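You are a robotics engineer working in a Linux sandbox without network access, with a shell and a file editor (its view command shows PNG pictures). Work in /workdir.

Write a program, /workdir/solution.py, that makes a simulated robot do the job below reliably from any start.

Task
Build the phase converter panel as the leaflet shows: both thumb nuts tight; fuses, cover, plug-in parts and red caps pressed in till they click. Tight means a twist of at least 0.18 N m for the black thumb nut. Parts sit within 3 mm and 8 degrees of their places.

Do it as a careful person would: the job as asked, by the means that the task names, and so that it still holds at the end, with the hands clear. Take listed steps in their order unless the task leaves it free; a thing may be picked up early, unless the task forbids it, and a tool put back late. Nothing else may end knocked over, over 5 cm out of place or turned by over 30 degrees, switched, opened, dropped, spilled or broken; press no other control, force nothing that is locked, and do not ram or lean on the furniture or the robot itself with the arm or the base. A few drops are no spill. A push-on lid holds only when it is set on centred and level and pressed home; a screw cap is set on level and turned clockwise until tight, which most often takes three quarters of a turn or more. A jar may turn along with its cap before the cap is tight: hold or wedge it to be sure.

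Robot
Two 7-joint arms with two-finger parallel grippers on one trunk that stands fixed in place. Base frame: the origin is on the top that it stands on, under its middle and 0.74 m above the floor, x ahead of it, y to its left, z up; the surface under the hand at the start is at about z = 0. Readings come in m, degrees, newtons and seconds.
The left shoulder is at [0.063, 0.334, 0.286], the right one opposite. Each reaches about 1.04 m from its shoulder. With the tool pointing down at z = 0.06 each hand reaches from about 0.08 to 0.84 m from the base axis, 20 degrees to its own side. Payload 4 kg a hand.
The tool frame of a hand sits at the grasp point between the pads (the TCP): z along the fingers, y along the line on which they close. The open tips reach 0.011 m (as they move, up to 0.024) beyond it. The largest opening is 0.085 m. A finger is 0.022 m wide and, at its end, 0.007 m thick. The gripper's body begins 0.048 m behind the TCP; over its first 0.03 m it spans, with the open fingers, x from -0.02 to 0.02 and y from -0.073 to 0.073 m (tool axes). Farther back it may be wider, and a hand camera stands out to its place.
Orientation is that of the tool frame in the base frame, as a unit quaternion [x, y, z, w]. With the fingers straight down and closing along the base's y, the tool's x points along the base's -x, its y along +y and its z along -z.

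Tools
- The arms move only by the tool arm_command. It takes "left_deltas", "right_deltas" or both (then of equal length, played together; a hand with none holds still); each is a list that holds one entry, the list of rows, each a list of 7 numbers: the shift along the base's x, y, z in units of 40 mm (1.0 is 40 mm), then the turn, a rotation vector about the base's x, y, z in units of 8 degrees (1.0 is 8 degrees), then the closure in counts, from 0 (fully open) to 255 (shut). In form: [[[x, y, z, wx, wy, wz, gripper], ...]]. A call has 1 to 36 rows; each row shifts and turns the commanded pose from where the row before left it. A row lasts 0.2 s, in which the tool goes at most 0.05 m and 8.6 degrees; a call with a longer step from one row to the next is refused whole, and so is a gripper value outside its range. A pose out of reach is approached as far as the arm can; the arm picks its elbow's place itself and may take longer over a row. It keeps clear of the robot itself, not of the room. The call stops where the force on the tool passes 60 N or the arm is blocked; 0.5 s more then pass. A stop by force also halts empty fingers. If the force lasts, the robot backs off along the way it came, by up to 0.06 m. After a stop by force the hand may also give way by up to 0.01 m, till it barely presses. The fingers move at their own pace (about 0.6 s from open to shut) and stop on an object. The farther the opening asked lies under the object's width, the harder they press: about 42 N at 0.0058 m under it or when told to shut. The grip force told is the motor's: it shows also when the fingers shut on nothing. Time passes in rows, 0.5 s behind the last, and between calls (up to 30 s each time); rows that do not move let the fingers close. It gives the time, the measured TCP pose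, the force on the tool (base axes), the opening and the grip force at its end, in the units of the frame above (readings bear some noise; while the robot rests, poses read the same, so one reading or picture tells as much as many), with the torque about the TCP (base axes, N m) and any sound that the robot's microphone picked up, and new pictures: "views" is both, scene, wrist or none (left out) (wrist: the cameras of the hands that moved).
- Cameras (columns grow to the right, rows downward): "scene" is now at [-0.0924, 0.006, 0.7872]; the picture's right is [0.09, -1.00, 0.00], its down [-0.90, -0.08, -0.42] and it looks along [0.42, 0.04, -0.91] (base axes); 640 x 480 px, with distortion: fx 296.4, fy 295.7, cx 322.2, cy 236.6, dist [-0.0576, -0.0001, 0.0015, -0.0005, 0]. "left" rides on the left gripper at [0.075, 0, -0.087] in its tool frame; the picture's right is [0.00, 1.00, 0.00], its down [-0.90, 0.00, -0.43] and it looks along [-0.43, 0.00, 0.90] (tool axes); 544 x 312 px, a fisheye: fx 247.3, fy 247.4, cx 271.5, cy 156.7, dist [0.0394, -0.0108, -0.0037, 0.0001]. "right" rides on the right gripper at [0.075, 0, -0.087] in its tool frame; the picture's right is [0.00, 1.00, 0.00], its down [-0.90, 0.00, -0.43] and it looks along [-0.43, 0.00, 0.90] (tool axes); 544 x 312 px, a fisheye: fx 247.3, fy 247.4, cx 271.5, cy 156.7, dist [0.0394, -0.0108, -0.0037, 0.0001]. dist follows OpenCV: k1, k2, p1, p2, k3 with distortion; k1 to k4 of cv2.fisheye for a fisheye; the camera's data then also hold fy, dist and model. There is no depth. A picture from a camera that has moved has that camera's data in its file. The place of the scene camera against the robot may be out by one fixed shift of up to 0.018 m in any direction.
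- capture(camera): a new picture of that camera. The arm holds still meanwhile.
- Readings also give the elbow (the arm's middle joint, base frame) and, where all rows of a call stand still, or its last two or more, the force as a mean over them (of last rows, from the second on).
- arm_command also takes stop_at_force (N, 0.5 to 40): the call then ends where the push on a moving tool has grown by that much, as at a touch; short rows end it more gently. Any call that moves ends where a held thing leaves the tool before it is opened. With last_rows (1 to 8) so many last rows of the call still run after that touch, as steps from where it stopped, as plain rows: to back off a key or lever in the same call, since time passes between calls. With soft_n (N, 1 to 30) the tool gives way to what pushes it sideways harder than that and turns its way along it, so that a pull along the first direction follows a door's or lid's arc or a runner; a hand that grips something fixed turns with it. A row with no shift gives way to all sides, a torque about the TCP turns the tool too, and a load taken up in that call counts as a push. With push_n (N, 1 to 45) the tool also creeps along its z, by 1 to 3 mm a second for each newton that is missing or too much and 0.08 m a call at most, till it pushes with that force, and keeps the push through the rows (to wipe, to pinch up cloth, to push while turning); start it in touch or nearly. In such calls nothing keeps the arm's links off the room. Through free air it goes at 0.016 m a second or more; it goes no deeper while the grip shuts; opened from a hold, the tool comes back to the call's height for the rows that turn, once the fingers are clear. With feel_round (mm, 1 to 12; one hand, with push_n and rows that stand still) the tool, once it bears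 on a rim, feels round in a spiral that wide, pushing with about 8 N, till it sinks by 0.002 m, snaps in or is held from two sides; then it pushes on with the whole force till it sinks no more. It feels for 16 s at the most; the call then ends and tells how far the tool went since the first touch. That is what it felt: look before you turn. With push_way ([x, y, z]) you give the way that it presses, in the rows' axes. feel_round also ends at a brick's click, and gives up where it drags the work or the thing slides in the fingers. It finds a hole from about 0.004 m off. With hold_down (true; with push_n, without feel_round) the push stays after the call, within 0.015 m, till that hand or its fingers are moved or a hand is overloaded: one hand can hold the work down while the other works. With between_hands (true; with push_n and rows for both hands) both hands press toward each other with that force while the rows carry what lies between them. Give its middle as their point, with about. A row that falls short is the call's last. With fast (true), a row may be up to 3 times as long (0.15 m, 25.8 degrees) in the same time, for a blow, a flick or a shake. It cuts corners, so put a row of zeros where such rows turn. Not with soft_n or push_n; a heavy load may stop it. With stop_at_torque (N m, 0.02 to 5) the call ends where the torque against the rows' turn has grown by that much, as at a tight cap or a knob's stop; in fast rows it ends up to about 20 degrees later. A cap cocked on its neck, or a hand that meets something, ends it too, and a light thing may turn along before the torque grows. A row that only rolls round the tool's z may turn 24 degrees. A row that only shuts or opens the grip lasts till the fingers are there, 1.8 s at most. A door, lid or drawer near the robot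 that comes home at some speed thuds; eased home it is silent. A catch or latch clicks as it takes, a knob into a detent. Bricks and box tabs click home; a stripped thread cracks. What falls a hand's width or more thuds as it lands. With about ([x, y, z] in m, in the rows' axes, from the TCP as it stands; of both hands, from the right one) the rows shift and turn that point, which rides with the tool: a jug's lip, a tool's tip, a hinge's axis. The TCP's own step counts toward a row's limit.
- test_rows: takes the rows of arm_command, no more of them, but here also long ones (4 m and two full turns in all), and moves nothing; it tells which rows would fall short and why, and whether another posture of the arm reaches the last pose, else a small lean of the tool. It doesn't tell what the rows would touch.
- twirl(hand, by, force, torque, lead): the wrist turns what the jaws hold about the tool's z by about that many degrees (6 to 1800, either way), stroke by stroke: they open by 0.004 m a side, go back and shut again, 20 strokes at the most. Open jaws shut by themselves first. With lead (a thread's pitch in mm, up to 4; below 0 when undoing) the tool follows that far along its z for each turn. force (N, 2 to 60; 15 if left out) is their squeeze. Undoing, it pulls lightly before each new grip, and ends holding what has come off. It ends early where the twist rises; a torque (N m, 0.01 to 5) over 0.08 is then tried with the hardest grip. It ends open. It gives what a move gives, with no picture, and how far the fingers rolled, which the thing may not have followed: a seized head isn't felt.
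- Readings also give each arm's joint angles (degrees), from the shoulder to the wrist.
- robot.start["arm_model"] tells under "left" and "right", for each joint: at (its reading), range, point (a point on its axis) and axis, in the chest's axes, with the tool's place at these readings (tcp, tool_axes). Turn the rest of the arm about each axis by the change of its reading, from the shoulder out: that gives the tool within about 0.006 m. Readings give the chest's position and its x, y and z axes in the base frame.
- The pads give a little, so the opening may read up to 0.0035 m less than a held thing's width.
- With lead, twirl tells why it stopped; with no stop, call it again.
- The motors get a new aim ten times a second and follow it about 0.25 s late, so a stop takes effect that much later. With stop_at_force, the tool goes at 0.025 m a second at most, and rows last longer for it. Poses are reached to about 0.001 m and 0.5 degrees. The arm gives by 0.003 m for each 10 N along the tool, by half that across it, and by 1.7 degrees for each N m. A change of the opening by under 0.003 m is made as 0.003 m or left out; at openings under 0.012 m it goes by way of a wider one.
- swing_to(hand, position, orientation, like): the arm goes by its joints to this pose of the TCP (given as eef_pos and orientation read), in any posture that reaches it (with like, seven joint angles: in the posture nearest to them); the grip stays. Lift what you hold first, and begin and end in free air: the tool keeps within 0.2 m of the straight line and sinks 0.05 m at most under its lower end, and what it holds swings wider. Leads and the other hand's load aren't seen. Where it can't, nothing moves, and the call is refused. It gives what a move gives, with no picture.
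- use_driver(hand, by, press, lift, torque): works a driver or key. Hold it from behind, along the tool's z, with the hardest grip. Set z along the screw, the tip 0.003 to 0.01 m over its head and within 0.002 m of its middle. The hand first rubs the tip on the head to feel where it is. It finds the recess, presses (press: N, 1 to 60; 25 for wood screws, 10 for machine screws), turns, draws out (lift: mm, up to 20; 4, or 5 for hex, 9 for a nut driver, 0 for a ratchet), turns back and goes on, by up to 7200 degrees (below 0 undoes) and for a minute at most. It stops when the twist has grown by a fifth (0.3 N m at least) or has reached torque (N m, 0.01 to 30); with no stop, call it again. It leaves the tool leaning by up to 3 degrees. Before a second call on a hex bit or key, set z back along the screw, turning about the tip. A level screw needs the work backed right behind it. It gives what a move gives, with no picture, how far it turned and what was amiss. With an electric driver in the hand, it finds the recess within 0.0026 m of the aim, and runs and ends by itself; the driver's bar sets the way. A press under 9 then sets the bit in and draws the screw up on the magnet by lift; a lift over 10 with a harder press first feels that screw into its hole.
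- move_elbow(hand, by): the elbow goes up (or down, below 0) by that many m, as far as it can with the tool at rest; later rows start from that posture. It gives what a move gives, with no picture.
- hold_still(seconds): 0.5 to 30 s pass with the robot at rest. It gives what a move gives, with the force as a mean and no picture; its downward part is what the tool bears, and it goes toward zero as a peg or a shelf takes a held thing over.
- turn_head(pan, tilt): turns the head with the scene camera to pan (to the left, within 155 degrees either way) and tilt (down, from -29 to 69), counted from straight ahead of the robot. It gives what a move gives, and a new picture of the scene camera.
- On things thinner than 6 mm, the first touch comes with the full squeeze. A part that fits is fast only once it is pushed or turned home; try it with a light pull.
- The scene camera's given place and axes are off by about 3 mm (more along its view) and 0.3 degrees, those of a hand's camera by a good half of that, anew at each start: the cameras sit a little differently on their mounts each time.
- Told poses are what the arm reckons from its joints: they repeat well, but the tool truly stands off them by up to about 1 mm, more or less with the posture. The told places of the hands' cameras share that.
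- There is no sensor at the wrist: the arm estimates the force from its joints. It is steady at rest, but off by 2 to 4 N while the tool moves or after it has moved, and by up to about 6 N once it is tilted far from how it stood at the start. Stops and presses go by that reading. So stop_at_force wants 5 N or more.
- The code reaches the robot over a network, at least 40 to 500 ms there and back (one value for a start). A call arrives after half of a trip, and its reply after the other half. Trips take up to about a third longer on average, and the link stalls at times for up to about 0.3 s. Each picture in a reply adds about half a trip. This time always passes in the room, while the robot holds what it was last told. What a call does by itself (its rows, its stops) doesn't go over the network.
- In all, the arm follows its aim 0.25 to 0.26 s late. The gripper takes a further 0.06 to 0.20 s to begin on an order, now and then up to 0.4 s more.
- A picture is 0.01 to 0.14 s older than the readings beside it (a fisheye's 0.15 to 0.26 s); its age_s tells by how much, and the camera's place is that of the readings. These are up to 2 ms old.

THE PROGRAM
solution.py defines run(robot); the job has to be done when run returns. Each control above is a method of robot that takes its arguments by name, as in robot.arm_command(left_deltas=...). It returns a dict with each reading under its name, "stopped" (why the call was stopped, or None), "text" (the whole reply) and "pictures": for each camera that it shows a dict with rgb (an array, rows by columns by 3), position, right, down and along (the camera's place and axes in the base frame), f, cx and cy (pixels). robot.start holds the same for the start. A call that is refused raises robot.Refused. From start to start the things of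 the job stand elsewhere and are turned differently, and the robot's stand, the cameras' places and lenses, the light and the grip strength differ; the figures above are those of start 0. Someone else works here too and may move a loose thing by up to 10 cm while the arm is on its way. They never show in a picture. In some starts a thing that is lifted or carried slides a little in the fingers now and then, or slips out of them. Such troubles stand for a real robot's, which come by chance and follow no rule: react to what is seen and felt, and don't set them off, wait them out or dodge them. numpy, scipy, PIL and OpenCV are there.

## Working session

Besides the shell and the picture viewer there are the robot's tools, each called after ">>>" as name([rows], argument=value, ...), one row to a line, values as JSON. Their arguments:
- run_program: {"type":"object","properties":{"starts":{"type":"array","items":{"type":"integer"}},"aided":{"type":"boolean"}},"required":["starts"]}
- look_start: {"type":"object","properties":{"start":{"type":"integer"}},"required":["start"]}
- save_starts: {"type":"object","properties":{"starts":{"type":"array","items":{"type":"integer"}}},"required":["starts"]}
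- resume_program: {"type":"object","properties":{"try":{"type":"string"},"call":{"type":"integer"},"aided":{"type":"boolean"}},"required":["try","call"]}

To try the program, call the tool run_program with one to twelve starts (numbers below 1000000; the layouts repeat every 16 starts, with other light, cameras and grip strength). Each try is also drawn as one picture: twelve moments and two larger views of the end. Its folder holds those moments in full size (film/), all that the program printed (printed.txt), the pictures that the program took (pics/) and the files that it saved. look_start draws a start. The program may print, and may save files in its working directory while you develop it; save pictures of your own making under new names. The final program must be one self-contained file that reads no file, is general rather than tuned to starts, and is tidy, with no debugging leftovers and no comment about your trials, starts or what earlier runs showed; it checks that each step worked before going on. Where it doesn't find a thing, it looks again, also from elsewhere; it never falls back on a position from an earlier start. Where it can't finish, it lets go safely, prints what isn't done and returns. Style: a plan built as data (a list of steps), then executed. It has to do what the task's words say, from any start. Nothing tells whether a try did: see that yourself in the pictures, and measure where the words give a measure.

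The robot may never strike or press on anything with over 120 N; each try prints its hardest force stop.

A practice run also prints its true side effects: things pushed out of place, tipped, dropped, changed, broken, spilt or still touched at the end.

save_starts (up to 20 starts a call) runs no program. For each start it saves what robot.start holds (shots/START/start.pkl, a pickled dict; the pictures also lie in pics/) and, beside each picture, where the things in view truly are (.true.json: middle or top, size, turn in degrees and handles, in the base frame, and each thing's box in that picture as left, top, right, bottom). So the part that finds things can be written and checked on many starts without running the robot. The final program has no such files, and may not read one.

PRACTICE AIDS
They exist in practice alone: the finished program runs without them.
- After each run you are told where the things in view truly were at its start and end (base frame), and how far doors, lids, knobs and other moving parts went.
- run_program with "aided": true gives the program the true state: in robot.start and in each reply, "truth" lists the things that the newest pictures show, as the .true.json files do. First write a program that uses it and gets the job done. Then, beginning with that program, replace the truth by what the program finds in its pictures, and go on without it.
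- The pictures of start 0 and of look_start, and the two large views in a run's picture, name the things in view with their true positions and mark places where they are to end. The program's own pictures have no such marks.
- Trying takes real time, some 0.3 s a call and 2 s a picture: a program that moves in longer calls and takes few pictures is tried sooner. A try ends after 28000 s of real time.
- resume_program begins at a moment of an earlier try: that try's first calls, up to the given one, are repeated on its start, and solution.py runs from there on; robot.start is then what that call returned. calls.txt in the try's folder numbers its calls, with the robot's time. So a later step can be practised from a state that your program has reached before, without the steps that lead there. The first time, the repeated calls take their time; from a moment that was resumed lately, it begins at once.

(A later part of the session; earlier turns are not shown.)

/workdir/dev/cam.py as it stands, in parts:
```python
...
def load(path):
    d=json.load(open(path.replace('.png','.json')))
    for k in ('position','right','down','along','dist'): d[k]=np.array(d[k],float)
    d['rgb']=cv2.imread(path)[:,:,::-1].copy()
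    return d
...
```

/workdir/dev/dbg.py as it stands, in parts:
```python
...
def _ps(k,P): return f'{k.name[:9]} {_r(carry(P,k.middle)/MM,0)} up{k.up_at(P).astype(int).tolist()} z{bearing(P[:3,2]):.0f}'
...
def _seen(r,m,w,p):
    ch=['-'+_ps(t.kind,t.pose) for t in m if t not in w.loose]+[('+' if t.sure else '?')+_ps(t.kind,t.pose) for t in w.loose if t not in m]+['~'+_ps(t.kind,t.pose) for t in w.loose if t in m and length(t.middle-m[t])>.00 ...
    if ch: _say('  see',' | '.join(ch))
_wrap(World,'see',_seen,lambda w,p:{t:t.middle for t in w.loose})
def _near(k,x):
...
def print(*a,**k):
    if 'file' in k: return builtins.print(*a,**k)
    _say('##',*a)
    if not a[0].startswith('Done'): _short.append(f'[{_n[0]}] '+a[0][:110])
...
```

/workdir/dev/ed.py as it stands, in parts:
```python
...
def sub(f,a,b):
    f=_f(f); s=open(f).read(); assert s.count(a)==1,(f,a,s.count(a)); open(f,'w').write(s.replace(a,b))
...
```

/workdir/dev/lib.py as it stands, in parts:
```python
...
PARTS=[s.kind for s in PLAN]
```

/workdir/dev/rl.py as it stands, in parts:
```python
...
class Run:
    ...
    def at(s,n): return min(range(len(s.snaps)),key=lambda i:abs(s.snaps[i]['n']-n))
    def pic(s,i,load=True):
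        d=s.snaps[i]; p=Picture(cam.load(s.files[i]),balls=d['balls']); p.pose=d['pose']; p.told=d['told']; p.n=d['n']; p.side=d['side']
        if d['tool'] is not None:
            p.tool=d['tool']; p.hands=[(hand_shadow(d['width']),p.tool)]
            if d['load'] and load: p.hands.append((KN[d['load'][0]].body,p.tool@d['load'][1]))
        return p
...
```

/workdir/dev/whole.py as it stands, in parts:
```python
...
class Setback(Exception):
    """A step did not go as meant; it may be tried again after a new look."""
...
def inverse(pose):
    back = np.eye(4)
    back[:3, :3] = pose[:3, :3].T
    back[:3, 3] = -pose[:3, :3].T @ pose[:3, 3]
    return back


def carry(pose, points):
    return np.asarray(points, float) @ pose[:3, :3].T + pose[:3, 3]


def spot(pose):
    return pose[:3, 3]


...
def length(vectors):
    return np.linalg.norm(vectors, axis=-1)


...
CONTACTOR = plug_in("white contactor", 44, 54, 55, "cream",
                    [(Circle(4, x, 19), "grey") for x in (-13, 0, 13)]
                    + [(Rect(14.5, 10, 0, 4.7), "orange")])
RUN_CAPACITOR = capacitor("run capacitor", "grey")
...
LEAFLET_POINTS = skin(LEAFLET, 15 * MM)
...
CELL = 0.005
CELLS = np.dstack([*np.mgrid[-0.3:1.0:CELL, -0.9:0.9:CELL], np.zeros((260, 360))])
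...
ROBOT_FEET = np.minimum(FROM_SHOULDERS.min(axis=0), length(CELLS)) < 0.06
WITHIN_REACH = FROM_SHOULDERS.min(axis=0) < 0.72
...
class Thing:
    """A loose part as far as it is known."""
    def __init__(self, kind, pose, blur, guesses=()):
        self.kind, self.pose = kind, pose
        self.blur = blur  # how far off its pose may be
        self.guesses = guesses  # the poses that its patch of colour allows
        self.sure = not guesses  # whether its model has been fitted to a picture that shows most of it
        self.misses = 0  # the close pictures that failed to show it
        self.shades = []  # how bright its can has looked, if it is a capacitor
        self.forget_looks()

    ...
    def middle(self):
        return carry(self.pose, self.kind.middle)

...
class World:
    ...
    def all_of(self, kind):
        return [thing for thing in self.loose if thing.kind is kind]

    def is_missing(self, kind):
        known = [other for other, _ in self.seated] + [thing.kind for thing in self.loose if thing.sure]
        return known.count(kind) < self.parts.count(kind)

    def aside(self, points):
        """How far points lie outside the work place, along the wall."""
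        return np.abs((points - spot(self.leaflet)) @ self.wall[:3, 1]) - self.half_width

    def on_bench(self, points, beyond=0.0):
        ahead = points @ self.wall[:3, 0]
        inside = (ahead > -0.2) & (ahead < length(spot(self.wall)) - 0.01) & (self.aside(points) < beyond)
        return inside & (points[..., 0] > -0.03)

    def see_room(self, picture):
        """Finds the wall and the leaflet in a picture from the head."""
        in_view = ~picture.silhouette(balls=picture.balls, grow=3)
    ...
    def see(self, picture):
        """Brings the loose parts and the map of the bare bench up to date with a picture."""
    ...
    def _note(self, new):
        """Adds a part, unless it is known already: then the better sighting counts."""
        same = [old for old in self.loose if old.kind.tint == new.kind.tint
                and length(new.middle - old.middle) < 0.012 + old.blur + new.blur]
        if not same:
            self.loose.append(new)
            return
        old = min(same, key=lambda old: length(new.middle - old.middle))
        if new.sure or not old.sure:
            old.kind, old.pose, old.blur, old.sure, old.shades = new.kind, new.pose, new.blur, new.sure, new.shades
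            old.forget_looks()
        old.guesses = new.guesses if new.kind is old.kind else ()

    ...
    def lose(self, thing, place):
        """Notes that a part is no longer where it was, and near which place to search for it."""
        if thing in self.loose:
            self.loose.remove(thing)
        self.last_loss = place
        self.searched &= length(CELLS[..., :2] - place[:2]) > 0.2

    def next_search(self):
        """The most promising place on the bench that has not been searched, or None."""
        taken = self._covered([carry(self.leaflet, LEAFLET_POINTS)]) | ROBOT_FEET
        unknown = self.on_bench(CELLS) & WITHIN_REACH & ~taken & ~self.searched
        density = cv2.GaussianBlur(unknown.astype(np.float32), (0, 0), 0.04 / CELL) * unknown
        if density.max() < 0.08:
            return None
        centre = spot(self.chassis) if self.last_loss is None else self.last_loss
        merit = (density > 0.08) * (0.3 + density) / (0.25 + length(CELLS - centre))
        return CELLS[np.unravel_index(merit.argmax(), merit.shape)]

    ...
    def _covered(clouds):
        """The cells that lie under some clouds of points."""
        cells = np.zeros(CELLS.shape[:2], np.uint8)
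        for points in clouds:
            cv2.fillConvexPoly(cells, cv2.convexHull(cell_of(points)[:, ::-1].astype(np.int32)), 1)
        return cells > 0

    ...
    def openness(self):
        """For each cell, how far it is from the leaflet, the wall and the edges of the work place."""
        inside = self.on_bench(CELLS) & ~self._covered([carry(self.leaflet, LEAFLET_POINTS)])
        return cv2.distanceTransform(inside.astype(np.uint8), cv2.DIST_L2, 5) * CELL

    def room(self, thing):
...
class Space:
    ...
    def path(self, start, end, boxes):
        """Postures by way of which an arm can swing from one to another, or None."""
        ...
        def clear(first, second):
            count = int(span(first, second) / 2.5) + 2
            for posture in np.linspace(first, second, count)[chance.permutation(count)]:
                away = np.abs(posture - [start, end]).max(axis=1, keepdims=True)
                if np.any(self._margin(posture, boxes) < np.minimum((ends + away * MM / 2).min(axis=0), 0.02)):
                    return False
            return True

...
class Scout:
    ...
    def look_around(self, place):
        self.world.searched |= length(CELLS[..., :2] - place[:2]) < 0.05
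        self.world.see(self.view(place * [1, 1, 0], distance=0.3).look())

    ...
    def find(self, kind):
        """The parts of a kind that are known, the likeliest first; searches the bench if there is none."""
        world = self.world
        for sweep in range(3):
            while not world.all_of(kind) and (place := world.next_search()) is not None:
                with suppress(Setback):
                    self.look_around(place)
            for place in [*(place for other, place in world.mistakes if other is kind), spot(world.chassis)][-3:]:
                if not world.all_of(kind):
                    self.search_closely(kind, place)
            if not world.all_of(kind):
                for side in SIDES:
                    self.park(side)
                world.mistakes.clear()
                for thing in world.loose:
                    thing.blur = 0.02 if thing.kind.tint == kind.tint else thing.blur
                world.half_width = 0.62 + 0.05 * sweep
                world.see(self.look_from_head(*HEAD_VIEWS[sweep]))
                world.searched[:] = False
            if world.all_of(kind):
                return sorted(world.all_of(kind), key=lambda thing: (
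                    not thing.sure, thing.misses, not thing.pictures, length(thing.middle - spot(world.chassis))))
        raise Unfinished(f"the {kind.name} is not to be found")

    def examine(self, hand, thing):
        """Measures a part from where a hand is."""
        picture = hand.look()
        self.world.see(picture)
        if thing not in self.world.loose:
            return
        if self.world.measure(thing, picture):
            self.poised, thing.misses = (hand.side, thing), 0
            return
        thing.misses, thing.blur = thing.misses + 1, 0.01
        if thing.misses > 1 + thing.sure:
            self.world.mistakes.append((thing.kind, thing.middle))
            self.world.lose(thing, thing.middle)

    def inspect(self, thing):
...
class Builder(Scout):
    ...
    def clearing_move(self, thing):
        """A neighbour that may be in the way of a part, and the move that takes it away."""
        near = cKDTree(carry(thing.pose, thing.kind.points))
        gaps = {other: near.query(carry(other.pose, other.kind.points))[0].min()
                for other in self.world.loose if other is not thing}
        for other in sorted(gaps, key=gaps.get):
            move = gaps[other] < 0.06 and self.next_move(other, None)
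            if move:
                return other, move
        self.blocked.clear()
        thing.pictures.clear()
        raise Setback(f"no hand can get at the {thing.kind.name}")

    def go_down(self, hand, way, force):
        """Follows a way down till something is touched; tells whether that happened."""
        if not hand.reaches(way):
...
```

```bash
cd /workdir; cat src/k_rig.py src/n_plan.py; cat mk.sh; cat dev/ed.py
```

```text
# ---------------------------------------------------------------------------------------------
# The robot
# ---------------------------------------------------------------------------------------------

ROW_SHIFT, ROW_TURN, MOST_ROWS = 0.04, 8.0, 36
SHUT = 255.0


@dataclass
class Load:
    thing: Thing
    width: float
    held: np.ndarray  # the part's pose in the tool's frame


class Refusal(Setback):
    """The robot did not take a call."""


class Slip(Setback):
    """A part has left the fingers."""

    def __init__(self, thing, place):
        super().__init__(f"the {thing.kind.name} slipped out of the fingers")
        self.thing, self.place = thing, place


class Rig:
    """The robot's calls, its latest readings and its hands."""

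    def __init__(self, robot):
        self.robot, self.readings = robot, dict(robot.start)
        self.hands = {side: Hand(self, side) for side in SIDES}

    def call(self, name, **arguments):
        try:
            reply = getattr(self.robot, name)(**arguments)
        except self.robot.Refused as refusal:
            raise Refusal(f"the robot refused a call: {refusal}") from refusal
        self.readings.update(reply)
        return reply

    def balls(self):
        """Balls that take in the robot as it stands."""
        arms = np.concatenate([whole_arm(hand.side, hand.posture) for hand in self.hands.values()])
        return np.concatenate([TRUNK_BALLS, arms + [0, 0, 0, 0.012]])

    def look_from_head(self, pan, tilt):
        reply = self.call("turn_head", pan=pan, tilt=tilt)
        return Picture(reply["pictures"]["scene"], balls=self.balls())


class Hand:
    def __init__(self, rig, side):
        self.rig, self.side = rig, side
        self.aim, self.closure = self.pose, 0.0  # what it was last told
        self.mount = np.eye(4)  # where its camera truly is, from where it is said to be
        self.load = None
        self.gate = None  # while it is down among the things: the pose from which it went down
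        self.note_rest()

    def note_rest(self):
        """From now on the push is counted from the present force, and a click is listened for."""
        self.resting_force, self.clicked = self._reading("wrist_force"), False

    def _reading(self, name):
        return np.array(self.rig.readings[f"{self.side}_{name}"], float)

    @property
    def pose(self):
        pose = shift(*self._reading("eef_pos"))
        pose[:3, :3] = Rotation.from_quat(self._reading("orientation")).as_matrix()
        return pose

    @property
    def posture(self):
        return self._reading("joint angles") * JOINT_SIGNS[self.side]

    @property
    def width(self):
        return float(self._reading("width"))

    @property
    def push(self):
        return (self._reading("wrist_force") - self.resting_force)[2]

    def height_over(self, tool):
        return self.pose[2, 3] - tool[2, 3]

    def boxes(self):
        """The room that the hand takes with what it holds."""
        boxes = hand_boxes(self.width, self.width)
        if self.load:
            boxes = np.concatenate([boxes, box_around(carry(self.load.held, self.load.thing.kind.points))])
        return boxes

    def _call(self, name, **arguments):
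        reply = self.rig.call(name, **arguments)
        self.clicked |= any(sound in str(reply.get("heard")) for sound in ("snap", "click"))
        if reply["stopped"]:
            self.aim = self.pose
        if self.load and ("left the tool" in str(reply["stopped"]) or self.width < self.load.width - 7 * MM):
            load, self.load = self.load, None
            raise Slip(load.thing, spot(self.pose))
        return reply

    def _rows(self, poses, step=ROW_SHIFT):
        rows = []
        for start, end in zip([self.aim, *poses], poses):
            offset, spin = spot(end) - spot(start), turn_between(start, end)
            count = int(max(length(offset) / step, length(spin) / ROW_TURN)) + 1
            row = np.concatenate([offset / ROW_SHIFT, spin / ROW_TURN]) / count
            rows += [[*row.tolist(), self.closure]] * count
        return rows

    def _play(self, rows, name="arm_command", **options):
        return self._call(name, **{f"{self.side}_deltas": [rows]}, **options)

    def _still(self, count=1):
        return [[0.0] * 6 + [self.closure]] * count

    def reaches(self, poses):
        """Whether the arm can follow some poses from where it is."""
        return "fall short" not in self._play(self._rows(poses), "test_rows")["text"]

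    def move(self, *poses, **options):
        """Goes through some poses in straight lines; gives why it stopped on the way, or None."""
        rows = self._rows(poses) + self._still()
        self.aim = poses[-1]
        for first in range(0, len(rows), MOST_ROWS):
            stopped = self._play(rows[first:first + MOST_ROWS], **options)["stopped"]
            if stopped:
                return stopped
        return None

    def check_arrival(self, pose):
        if length(spot(self.pose) - spot(pose)) > 3 * MM or length(turn_between(self.pose, pose)) > 2:
            self.aim = self.pose
            raise Setback(f"the {self.side} hand did not get where it was sent")

    def swing(self, tool, posture):
        """Goes to a pose by the joints; if the robot will not, the tool is led along the same way."""
        like = (posture * JOINT_SIGNS[self.side]).tolist()
        quaternion = Rotation.from_matrix(tool[:3, :3]).as_quat().tolist()
        try:
            if not self._call("swing_to", hand=self.side, position=spot(tool).tolist(), orientation=quaternion,
                              like=like)["stopped"]:
                self.aim = tool
        except Refusal:
            self.move(*(arm_at(self.side, between)[0] for between in np.linspace(self.posture, posture, 7)[1:-1]), tool)

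    def rise(self):
        """Goes back up the way that it came down."""
        if self.gate is not None:
            lift = np.clip(self.gate[2, 3] - self.aim[2, 3], 0, 0.025)
            self.move(shift(z=lift) @ self.aim, self.gate)
            self.gate = None

    def open_to(self, width):
        closure = float(np.clip(SHUT * (1 - width / FULL_OPENING), 0, SHUT))
        if closure != self.closure:
            self.closure = closure
            self._play(self._still())

    def let_go(self):
        """Opens the fingers a little around the load, and gives the load."""
        load, self.load = self.load, None
        self.move(self.pose)
        self.open_to(load.width + SPARE)
        return load

    def feel_in(self, force):
        """Feels round for the opening under the load, and pushes it in."""
        self.move(self.pose)
        self._play(self._still(2), push_n=force, feel_round=4)
        self.aim = self.pose

    def twirl(self, by, torque):
        """Turns a nut, and ends open; tells whether it has come tight."""
        self.load = None
        reply = self._call("twirl", hand=self.side, by=by, force=25, torque=torque, lead=float(np.sign(by)))
        self.aim, self.closure = self.pose, SHUT * (1 - self.width / FULL_OPENING)
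        return "torque asked" in str(reply["stopped"])

    def look(self):
        """A picture from the hand's camera, taken at rest."""
        picture = Picture(self._play(self._still(), views="wrist")["pictures"][self.side], balls=self.rig.balls())
        tool = picture.told @ inverse(CAMERA_MOUNT)
        tool[:3, 3] = spot(self.pose)
        picture.tool, picture.told = tool, tool @ CAMERA_MOUNT
        picture.pose, picture.hands = picture.told @ self.mount, [(hand_shadow(self.width), tool)]
        return picture


# ---------------------------------------------------------------------------------------------
# The job, in the leaflet's order.  Seats are given in mm on the chassis.
# ---------------------------------------------------------------------------------------------

def seat_at(x, y, z):
    return shift(x * MM, y * MM, z * MM)


LYING = turn(z=90) @ turn(y=-90)

PLAN = [
    Step("press in the first fuse", FUSE, seat_at(12, -40, 50) @ LYING, 5.8 * MM, press_till_click),
    Step("press in the second fuse", FUSE, seat_at(44, -40, 50) @ LYING, 5.8 * MM, press_till_click),
    Step("press in the third fuse", FUSE, seat_at(76, -40, 50) @ LYING, 5.8 * MM, press_till_click),
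    Step("press on the fuse cover", COVER, seat_at(44, -40, 30), 5 * MM, press_till_click),
    Step("plug in the terminal block", BLOCK, seat_at(125, -40, 33), 4 * MM, press_till_click),
    Step("plug in the relay", RELAY, seat_at(-48, -40, 33), 5 * MM, press_till_click),
    Step("plug in the contactor", CONTACTOR, seat_at(-112, -40, 33), 5 * MM, press_till_click),
    Step("stand the first run capacitor in its ring", RUN_CAPACITOR, seat_at(-52, 46, 30), 7 * MM, leave_standing),
    Step("stand the start capacitor in its ring", START_CAPACITOR, seat_at(0, 46, 30), 7 * MM, leave_standing),
    Step("stand the second run capacitor in its ring", RUN_CAPACITOR, seat_at(52, 46, 30), 7 * MM, leave_standing),
    Step("lay the strap over the capacitors", STRAP, seat_at(0, 46, 96), 7 * MM, leave_standing),
    Step("screw the first thumb nut tight", NUT, seat_at(-104, 46, 104), 9 * MM, screw_tight),
    Step("screw the second thumb nut tight", NUT, seat_at(104, 46, 104), 9 * MM, screw_tight),
    Step("press on the first red cap", CAP, seat_at(-52, 46, 105.5), 5 * MM, press_till_click),
    Step("press on the second red cap", CAP, seat_at(0, 46, 105.5), 5 * MM, press_till_click),
    Step("press on the third red cap", CAP, seat_at(52, 46, 105.5), 5 * MM, press_till_click),
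]


def run(robot):
    builder, left = Builder(robot, [step.kind for step in PLAN]), list(PLAN)
    try:
        builder.start()
        while left:
            builder.carry_out(left[0])
            print(f"Done: {left.pop(0).words}.")
    except Unfinished as reason:
        print(f"Stopped, because {reason}. Not done: {'; '.join(step.words for step in left)}.")
    builder.withdraw()
#!/bin/bash
cd /workdir; cat src/*.py "$@" > solution.py; python -c "import ast;ast.parse(open('solution.py').read())"
def _f(f): return '/workdir/src/'+(f if f.endswith('.py') else f+'.py')
def sub(f,a,b):
    f=_f(f); s=open(f).read(); assert s.count(a)==1,(f,a,s.count(a)); open(f,'w').write(s.replace(a,b))
def between(f,a,b,new):
    f=_f(f); s=open(f).read(); assert s.count(a)==1,(f,a,s.count(a)); i=s.index(a); j=s.index(b,i) if b else len(s); open(f,'w').write(s[:i]+new+s[j:])
```

```bash
cd /workdir/dev; python - <<'E'
from rl import *
from collections import Counter
want=Counter(k.name for k in PARTS)
for d in sorted(glob.glob('/workdir/runs/0[23][9087]_start*')):
    try: S=pickle.load(open(d+'/snaps.pkl','rb'))
    except Exception as e: continue
    last={}
    out=[]
    for i,s in enumerate(S):
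        c=Counter([l[0] for l in s['loose'] if l[3]]+[k for k,_ in s['seated']]+([s['load'][0]] if s['load'] else []))
        ex={k:c[k]-want[k] for k in c if c[k]>want[k]}
        if ex!=last: out.append((i,s['n'],ex)); last=ex
    print(os.path.basename(d),len(S),out)
E
```

```text
020_start17 29 [(19, 128, {'fuse cover': 1}), (20, 131, {})]
020_start22 76 []
020_start26 200 [(58, 426, {'run capacitor': 1})]
020_start28 14 []
027_start110 144 []
027_start75 86 []
027_start78 78 []
027_start94 123 [(8, 25, {'thumb nut': 1}), (90, 464, {})]
028_start110 3 [(1, 521, {'white contactor': 1})]
029_start200 72 []
029_start201 86 []
029_start202 78 []
029_start203 81 []
029_start204 87 []
029_start205 872 [(100, 428, {'fuse': 1}), (166, 652, {'run capacitor': 1, 'fuse': 1}), (331, 1181, {'fuse': 1})]
029_start206 81 []
029_start207 93 []
029_start208 114 [(13, 70, {'fuse': 1}), (15, 90, {})]
029_start209 81 []
029_start210 76 []
029_start211 89 []
030_start212 87 []
030_start213 76 []
030_start214 77 [(48, 358, {'run capacitor': 1}), (49, 361, {})]
030_start215 78 []
030_start216 71 []
030_start217 74 []
030_start218 95 []
030_start219 82 []
030_start220 83 []
030_start221 81 []
030_start222 80 []
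030_start223 115 [(21, 133, {'run capacitor': 1})]
```

```bash
cd /workdir; cp -r src src_bak10; cd dev; python - <<'E'
from ed import *
sub('h_world','''    def on_bench(self, points, beyond=0.0):
        ahead = points @ self.wall[:3, 0]
        inside = (ahead > -0.2) & (ahead < length(spot(self.wall)) - 0.01) & (self.aside(points) < beyond)
        return inside & (points[..., 0] > -0.03)
''','''    def on_bench(self, points, beyond=0.0):
        """Whether points lie on the work place, and not behind the leaflet."""
        ahead, from_leaflet = points @ self.wall[:3, 0], carry(inverse(self.leaflet), points)
        inside = (ahead > -0.2) & (ahead < length(spot(self.wall)) - 0.01) & (self.aside(points) < beyond)
        behind = (from_leaflet[..., 2] < 0) & (np.abs(from_leaflet[..., 0]) < LEAFLET_POINTS[:, 0].max() + CELL)
        return inside & (points[..., 0] > -0.03) & ~behind
''')
sub('h_world','''        taken = self._covered([carry(self.leaflet, LEAFLET_POINTS)]) | ROBOT_FEET
        unknown = self.on_bench(CELLS) & WITHIN_REACH & ~taken & ~self.searched
''','''        unknown = self.on_bench(CELLS) & WITHIN_REACH & ~ROBOT_FEET & ~self.searched
''')
sub('h_world','''        inside = self.on_bench(CELLS) & ~self._covered([carry(self.leaflet, LEAFLET_POINTS)])
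        return cv2.distanceTransform(inside.astype(np.uint8), cv2.DIST_L2, 5) * CELL
''','''        return cv2.distanceTransform(self.on_bench(CELLS).astype(np.uint8), cv2.DIST_L2, 5) * CELL
''')
sub('h_world','''        """Adds a part, unless it is known already: then the better sighting counts."""
''','''        """Adds a part, unless it is known already: then the better sighting counts.

        A part that is known for sure is not taken for one of a kind that is all accounted for.
        """
''')
sub('h_world','''        old = min(same, key=lambda old: length(new.middle - old.middle))
        if new.sure or not old.sure:
''','''        old = min(same, key=lambda old: length(new.middle - old.middle))
        if not old.sure or (new.sure and (new.kind is old.kind or self.is_missing(new.kind))):
''')
sub('h_world','''        self.misses = 0  # the close pictures that failed to show it
''','''        self.misses = 0  # the close pictures that failed to show it
        self.snags = 0  # the times that no hand could get at it
''')
sub('h_world','''    def next_search(self):
''','''    def dismiss(self, thing):
        """Notes that what was taken for a part is likely something else."""
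        self.mistakes.append((thing.kind, thing.middle))
        self.lose(thing, thing.middle)

    def next_search(self):
''')
sub('l_scout','''            self.world.mistakes.append((thing.kind, thing.middle))
            self.world.lose(thing, thing.middle)
''','''            self.world.dismiss(thing)
''')
sub('l_scout','''        """The parts of a kind that are known, the likeliest first; searches the bench if there is none."""
        world = self.world
        for sweep in range(3):
''','''        """The parts of a kind that are known, the likeliest first.

        If there is none, the other parts of its colour are looked at again, and then the bench is searched.
        """
        world = self.world
        for sweep in range(3):
            for thing in [thing for thing in world.loose if thing.kind.tint == kind.tint]:
                if not world.all_of(kind):
                    thing.blur = 0.02
                    with suppress(Setback):
                        self.look_around(thing.middle)
''')
sub('l_scout','''                for thing in world.loose:
                    thing.blur = 0.02 if thing.kind.tint == kind.tint else thing.blur
''','')
sub('m_builder','''        self.blocked.clear()
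        thing.pictures.clear()
        raise Setback(f"no hand''','''        self.blocked.clear()
        thing.pictures.clear()
        thing.snags += 1
        if thing.snags == 4:
            self.world.dismiss(thing)
        raise Setback(f"no hand''')
sub('../dev/dbg','''+['~'+_ps(t.kind,t.pose) for t in w.loose if t in m and length(t.middle-m[t])>.008]''','''+['~'+_ps(t.kind,t.pose) for t in w.loose if t in m and (length(t.middle-m[t][0])>.008 or t.kind is not m[t][1])]''')
sub('../dev/dbg','''lambda w,p:{t:t.middle for t in w.loose})''','''lambda w,p:{t:(t.middle,t.kind) for t in w.loose})''')
E
python - <<'E'
from rl import *
R=Run(30,223)
w=R.world(20); w.see(R.pic(20)); print([(t.kind.name,np.round(t.middle*1000).tolist(),t.sure) for t in w.loose if t.kind.tint=='cream'])
for i in (51,52,61,70,71,72):
    w=R.world(i); w.loose=[t for t in w.loose if t.kind is not CONTACTOR]; w.see(R.pic(i)); print(i,[(t.kind.name,np.round(t.middle*1000).tolist(),t.sure) for t in w.loose if t.kind.tint=='cream'])
print(carry(inverse(w.leaflet),[[.671,.301,.028],[.72,.247,0]]), LEAFLET_POINTS[:,0].max())
E
```

```text
[('white contactor', [61.0, -127.0, 22.0], True), ('run capacitor', [492.0, 338.0, 43.0], True), ('run capacitor', [414.0, 275.0, 43.0], True), ('start capacitor', [460.0, 518.0, 43.0], True)]
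51 [('run capacitor', [67.0, -130.0, 20.0], True), ('run capacitor', [492.0, 338.0, 43.0], True), ('run capacitor', [414.0, 275.0, 43.0], True), ('start capacitor', [459.0, 519.0, 43.0], True)]
52 [('run capacitor', [67.0, -130.0, 20.0], True), ('run capacitor', [491.0, 338.0, 43.0], True), ('run capacitor', [414.0, 275.0, 43.0], True), ('start capacitor', [459.0, 519.0, 43.0], True)]
61 [('run capacitor', [67.0, -130.0, 20.0], True), ('run capacitor', [491.0, 338.0, 43.0], True), ('run capacitor', [414.0, 275.0, 43.0], True), ('start capacitor', [459.0, 519.0, 43.0], True)]
70 [('run capacitor', [67.0, -130.0, 20.0], True), ('run capacitor', [491.0, 338.0, 43.0], True), ('run capacitor', [414.0, 275.0, 43.0], True), ('start capacitor', [459.0, 519.0, 43.0], True)]
71 [('run capacitor', [67.0, -130.0, 20.0], True), ('run capacitor', [491.0, 338.0, 43.0], True), ('run capacitor', [414.0, 275.0, 43.0], True), ('start capacitor', [459.0, 519.0, 43.0], True)]
72 [('run capacitor', [67.0, -130.0, 20.0], True), ('run capacitor', [491.0, 338.0, 43.0], True), ('run capacitor', [412.0, 274.0, 43.0], True), ('start capacitor', [459.0, 519.0, 43.0], True)]
[[-0.23906214  0.07281246 -0.08989315]
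 [-0.18620276  0.06866324 -0.14724879]] 0.211
```

```bash
cd /workdir/dev; python - <<'E'
from rl import *
R=Run(29,207); R2=Run(30,223)
fake=[t for t in R2.world(51).loose if t.kind is RUN_CAPACITOR and t.middle[0]<.1][0]
for n in (344,346,351,353):
    i=R.at(n); w=R.world(i); w.loose=[t for t in w.loose if t.kind is not CONTACTOR]+[Thing(RUN_CAPACITOR,fake.pose,.02)]
    w.see(R.pic(i)); print(i,[(t.kind.name,np.round(t.middle*1000).tolist(),t.sure) for t in w.loose if t.kind.tint=='cream'])
# real capacitors must not turn into the missing contactor
for R in (Run(29,207),Run(30,212),Run(30,215),Run(29,203)):
  for i,s in enumerate(R.snaps):
    if len(s['seated']) in (7,8,9) and not s['load']:
        w=R.world(i); w.parts=w.parts+[CONTACTOR]
        for t in w.loose:
            if t.kind.tint=='cream': t.blur=.02
        a=[t.kind.name[:5] for t in w.loose if t.kind.tint=='cream']
        w.see(R.pic(i)); print(R.start,i,a,[(t.kind.name[:5],round(t.blur*1000)) for t in w.loose if t.kind.tint=='cream'])
E
```

```text
43 [('run capacitor', [493.0, 335.0, 43.0], True), ('run capacitor', [413.0, 273.0, 43.0], True), ('start capacitor', [462.0, 517.0, 43.0], True), ('white contactor', [63.0, -126.0, 22.0], True)]
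44 [('run capacitor', [493.0, 335.0, 43.0], True), ('run capacitor', [413.0, 273.0, 43.0], True), ('start capacitor', [462.0, 517.0, 43.0], True), ('white contactor', [63.0, -126.0, 22.0], True)]
45 [('run capacitor', [493.0, 335.0, 43.0], True), ('run capacitor', [413.0, 273.0, 43.0], True), ('start capacitor', [462.0, 517.0, 43.0], True), ('white contactor', [62.0, -126.0, 22.0], True)]
46 [('run capacitor', [493.0, 335.0, 43.0], True), ('run capacitor', [413.0, 273.0, 43.0], True), ('start capacitor', [462.0, 517.0, 43.0], True), ('white contactor', [62.0, -125.0, 22.0], True)]
207 60 ['run c', 'run c', 'start'] [('run c', 3), ('run c', 3)]
207 62 ['run c'] [('run c', 20)]
207 63 ['run c'] [('run c', 20), ('start', 3)]
207 64 ['run c', 'start'] [('run c', 20), ('start', 3)]
207 65 ['run c'] [('run c', 20), ('start', 3)]
207 66 ['run c', 'start'] [('run c', 20), ('start', 3)]
207 68 ['run c'] [('run c', 20)]
207 69 ['run c'] [('run c', 3)]
207 71 [] []
212 58 ['run c', 'start', 'run c'] [('run c', 3), ('start', 20), ('run c', 3)]
212 60 ['start', 'run c'] [('start', 5), ('run c', 20)]
212 61 ['start', 'run c'] [('start', 3), ('run c', 3)]
212 63 ['run c'] [('run c', 20)]
212 64 ['run c'] [('run c', 3)]
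212 66 [] []
215 50 ['start', 'run c', 'run c'] [('start', 20), ('run c', 20), ('run c', 3)]
215 52 ['start', 'run c'] [('start', 20), ('run c', 20)]
215 53 ['start', 'run c'] [('start', 3), ('run c', 20)]
215 55 ['run c'] [('run c', 20)]
215 56 ['run c'] [('run c', 3)]
215 58 [] []
203 54 ['start', 'run c', 'run c'] [('start', 20), ('run c', 20), ('run c', 3)]
203 56 ['start', 'run c'] [('start', 20), ('run c', 20)]
203 57 ['start', 'run c'] [('start', 3), ('run c', 3)]
203 59 ['run c'] [('run c', 20)]
203 60 ['run c'] [('run c', 3)]
203 62 [] []
```

```bash
cd /workdir; ./mk.sh dev/dbg.py; awk 'length>120' src/*.py | head
```

```text
(no output)
```

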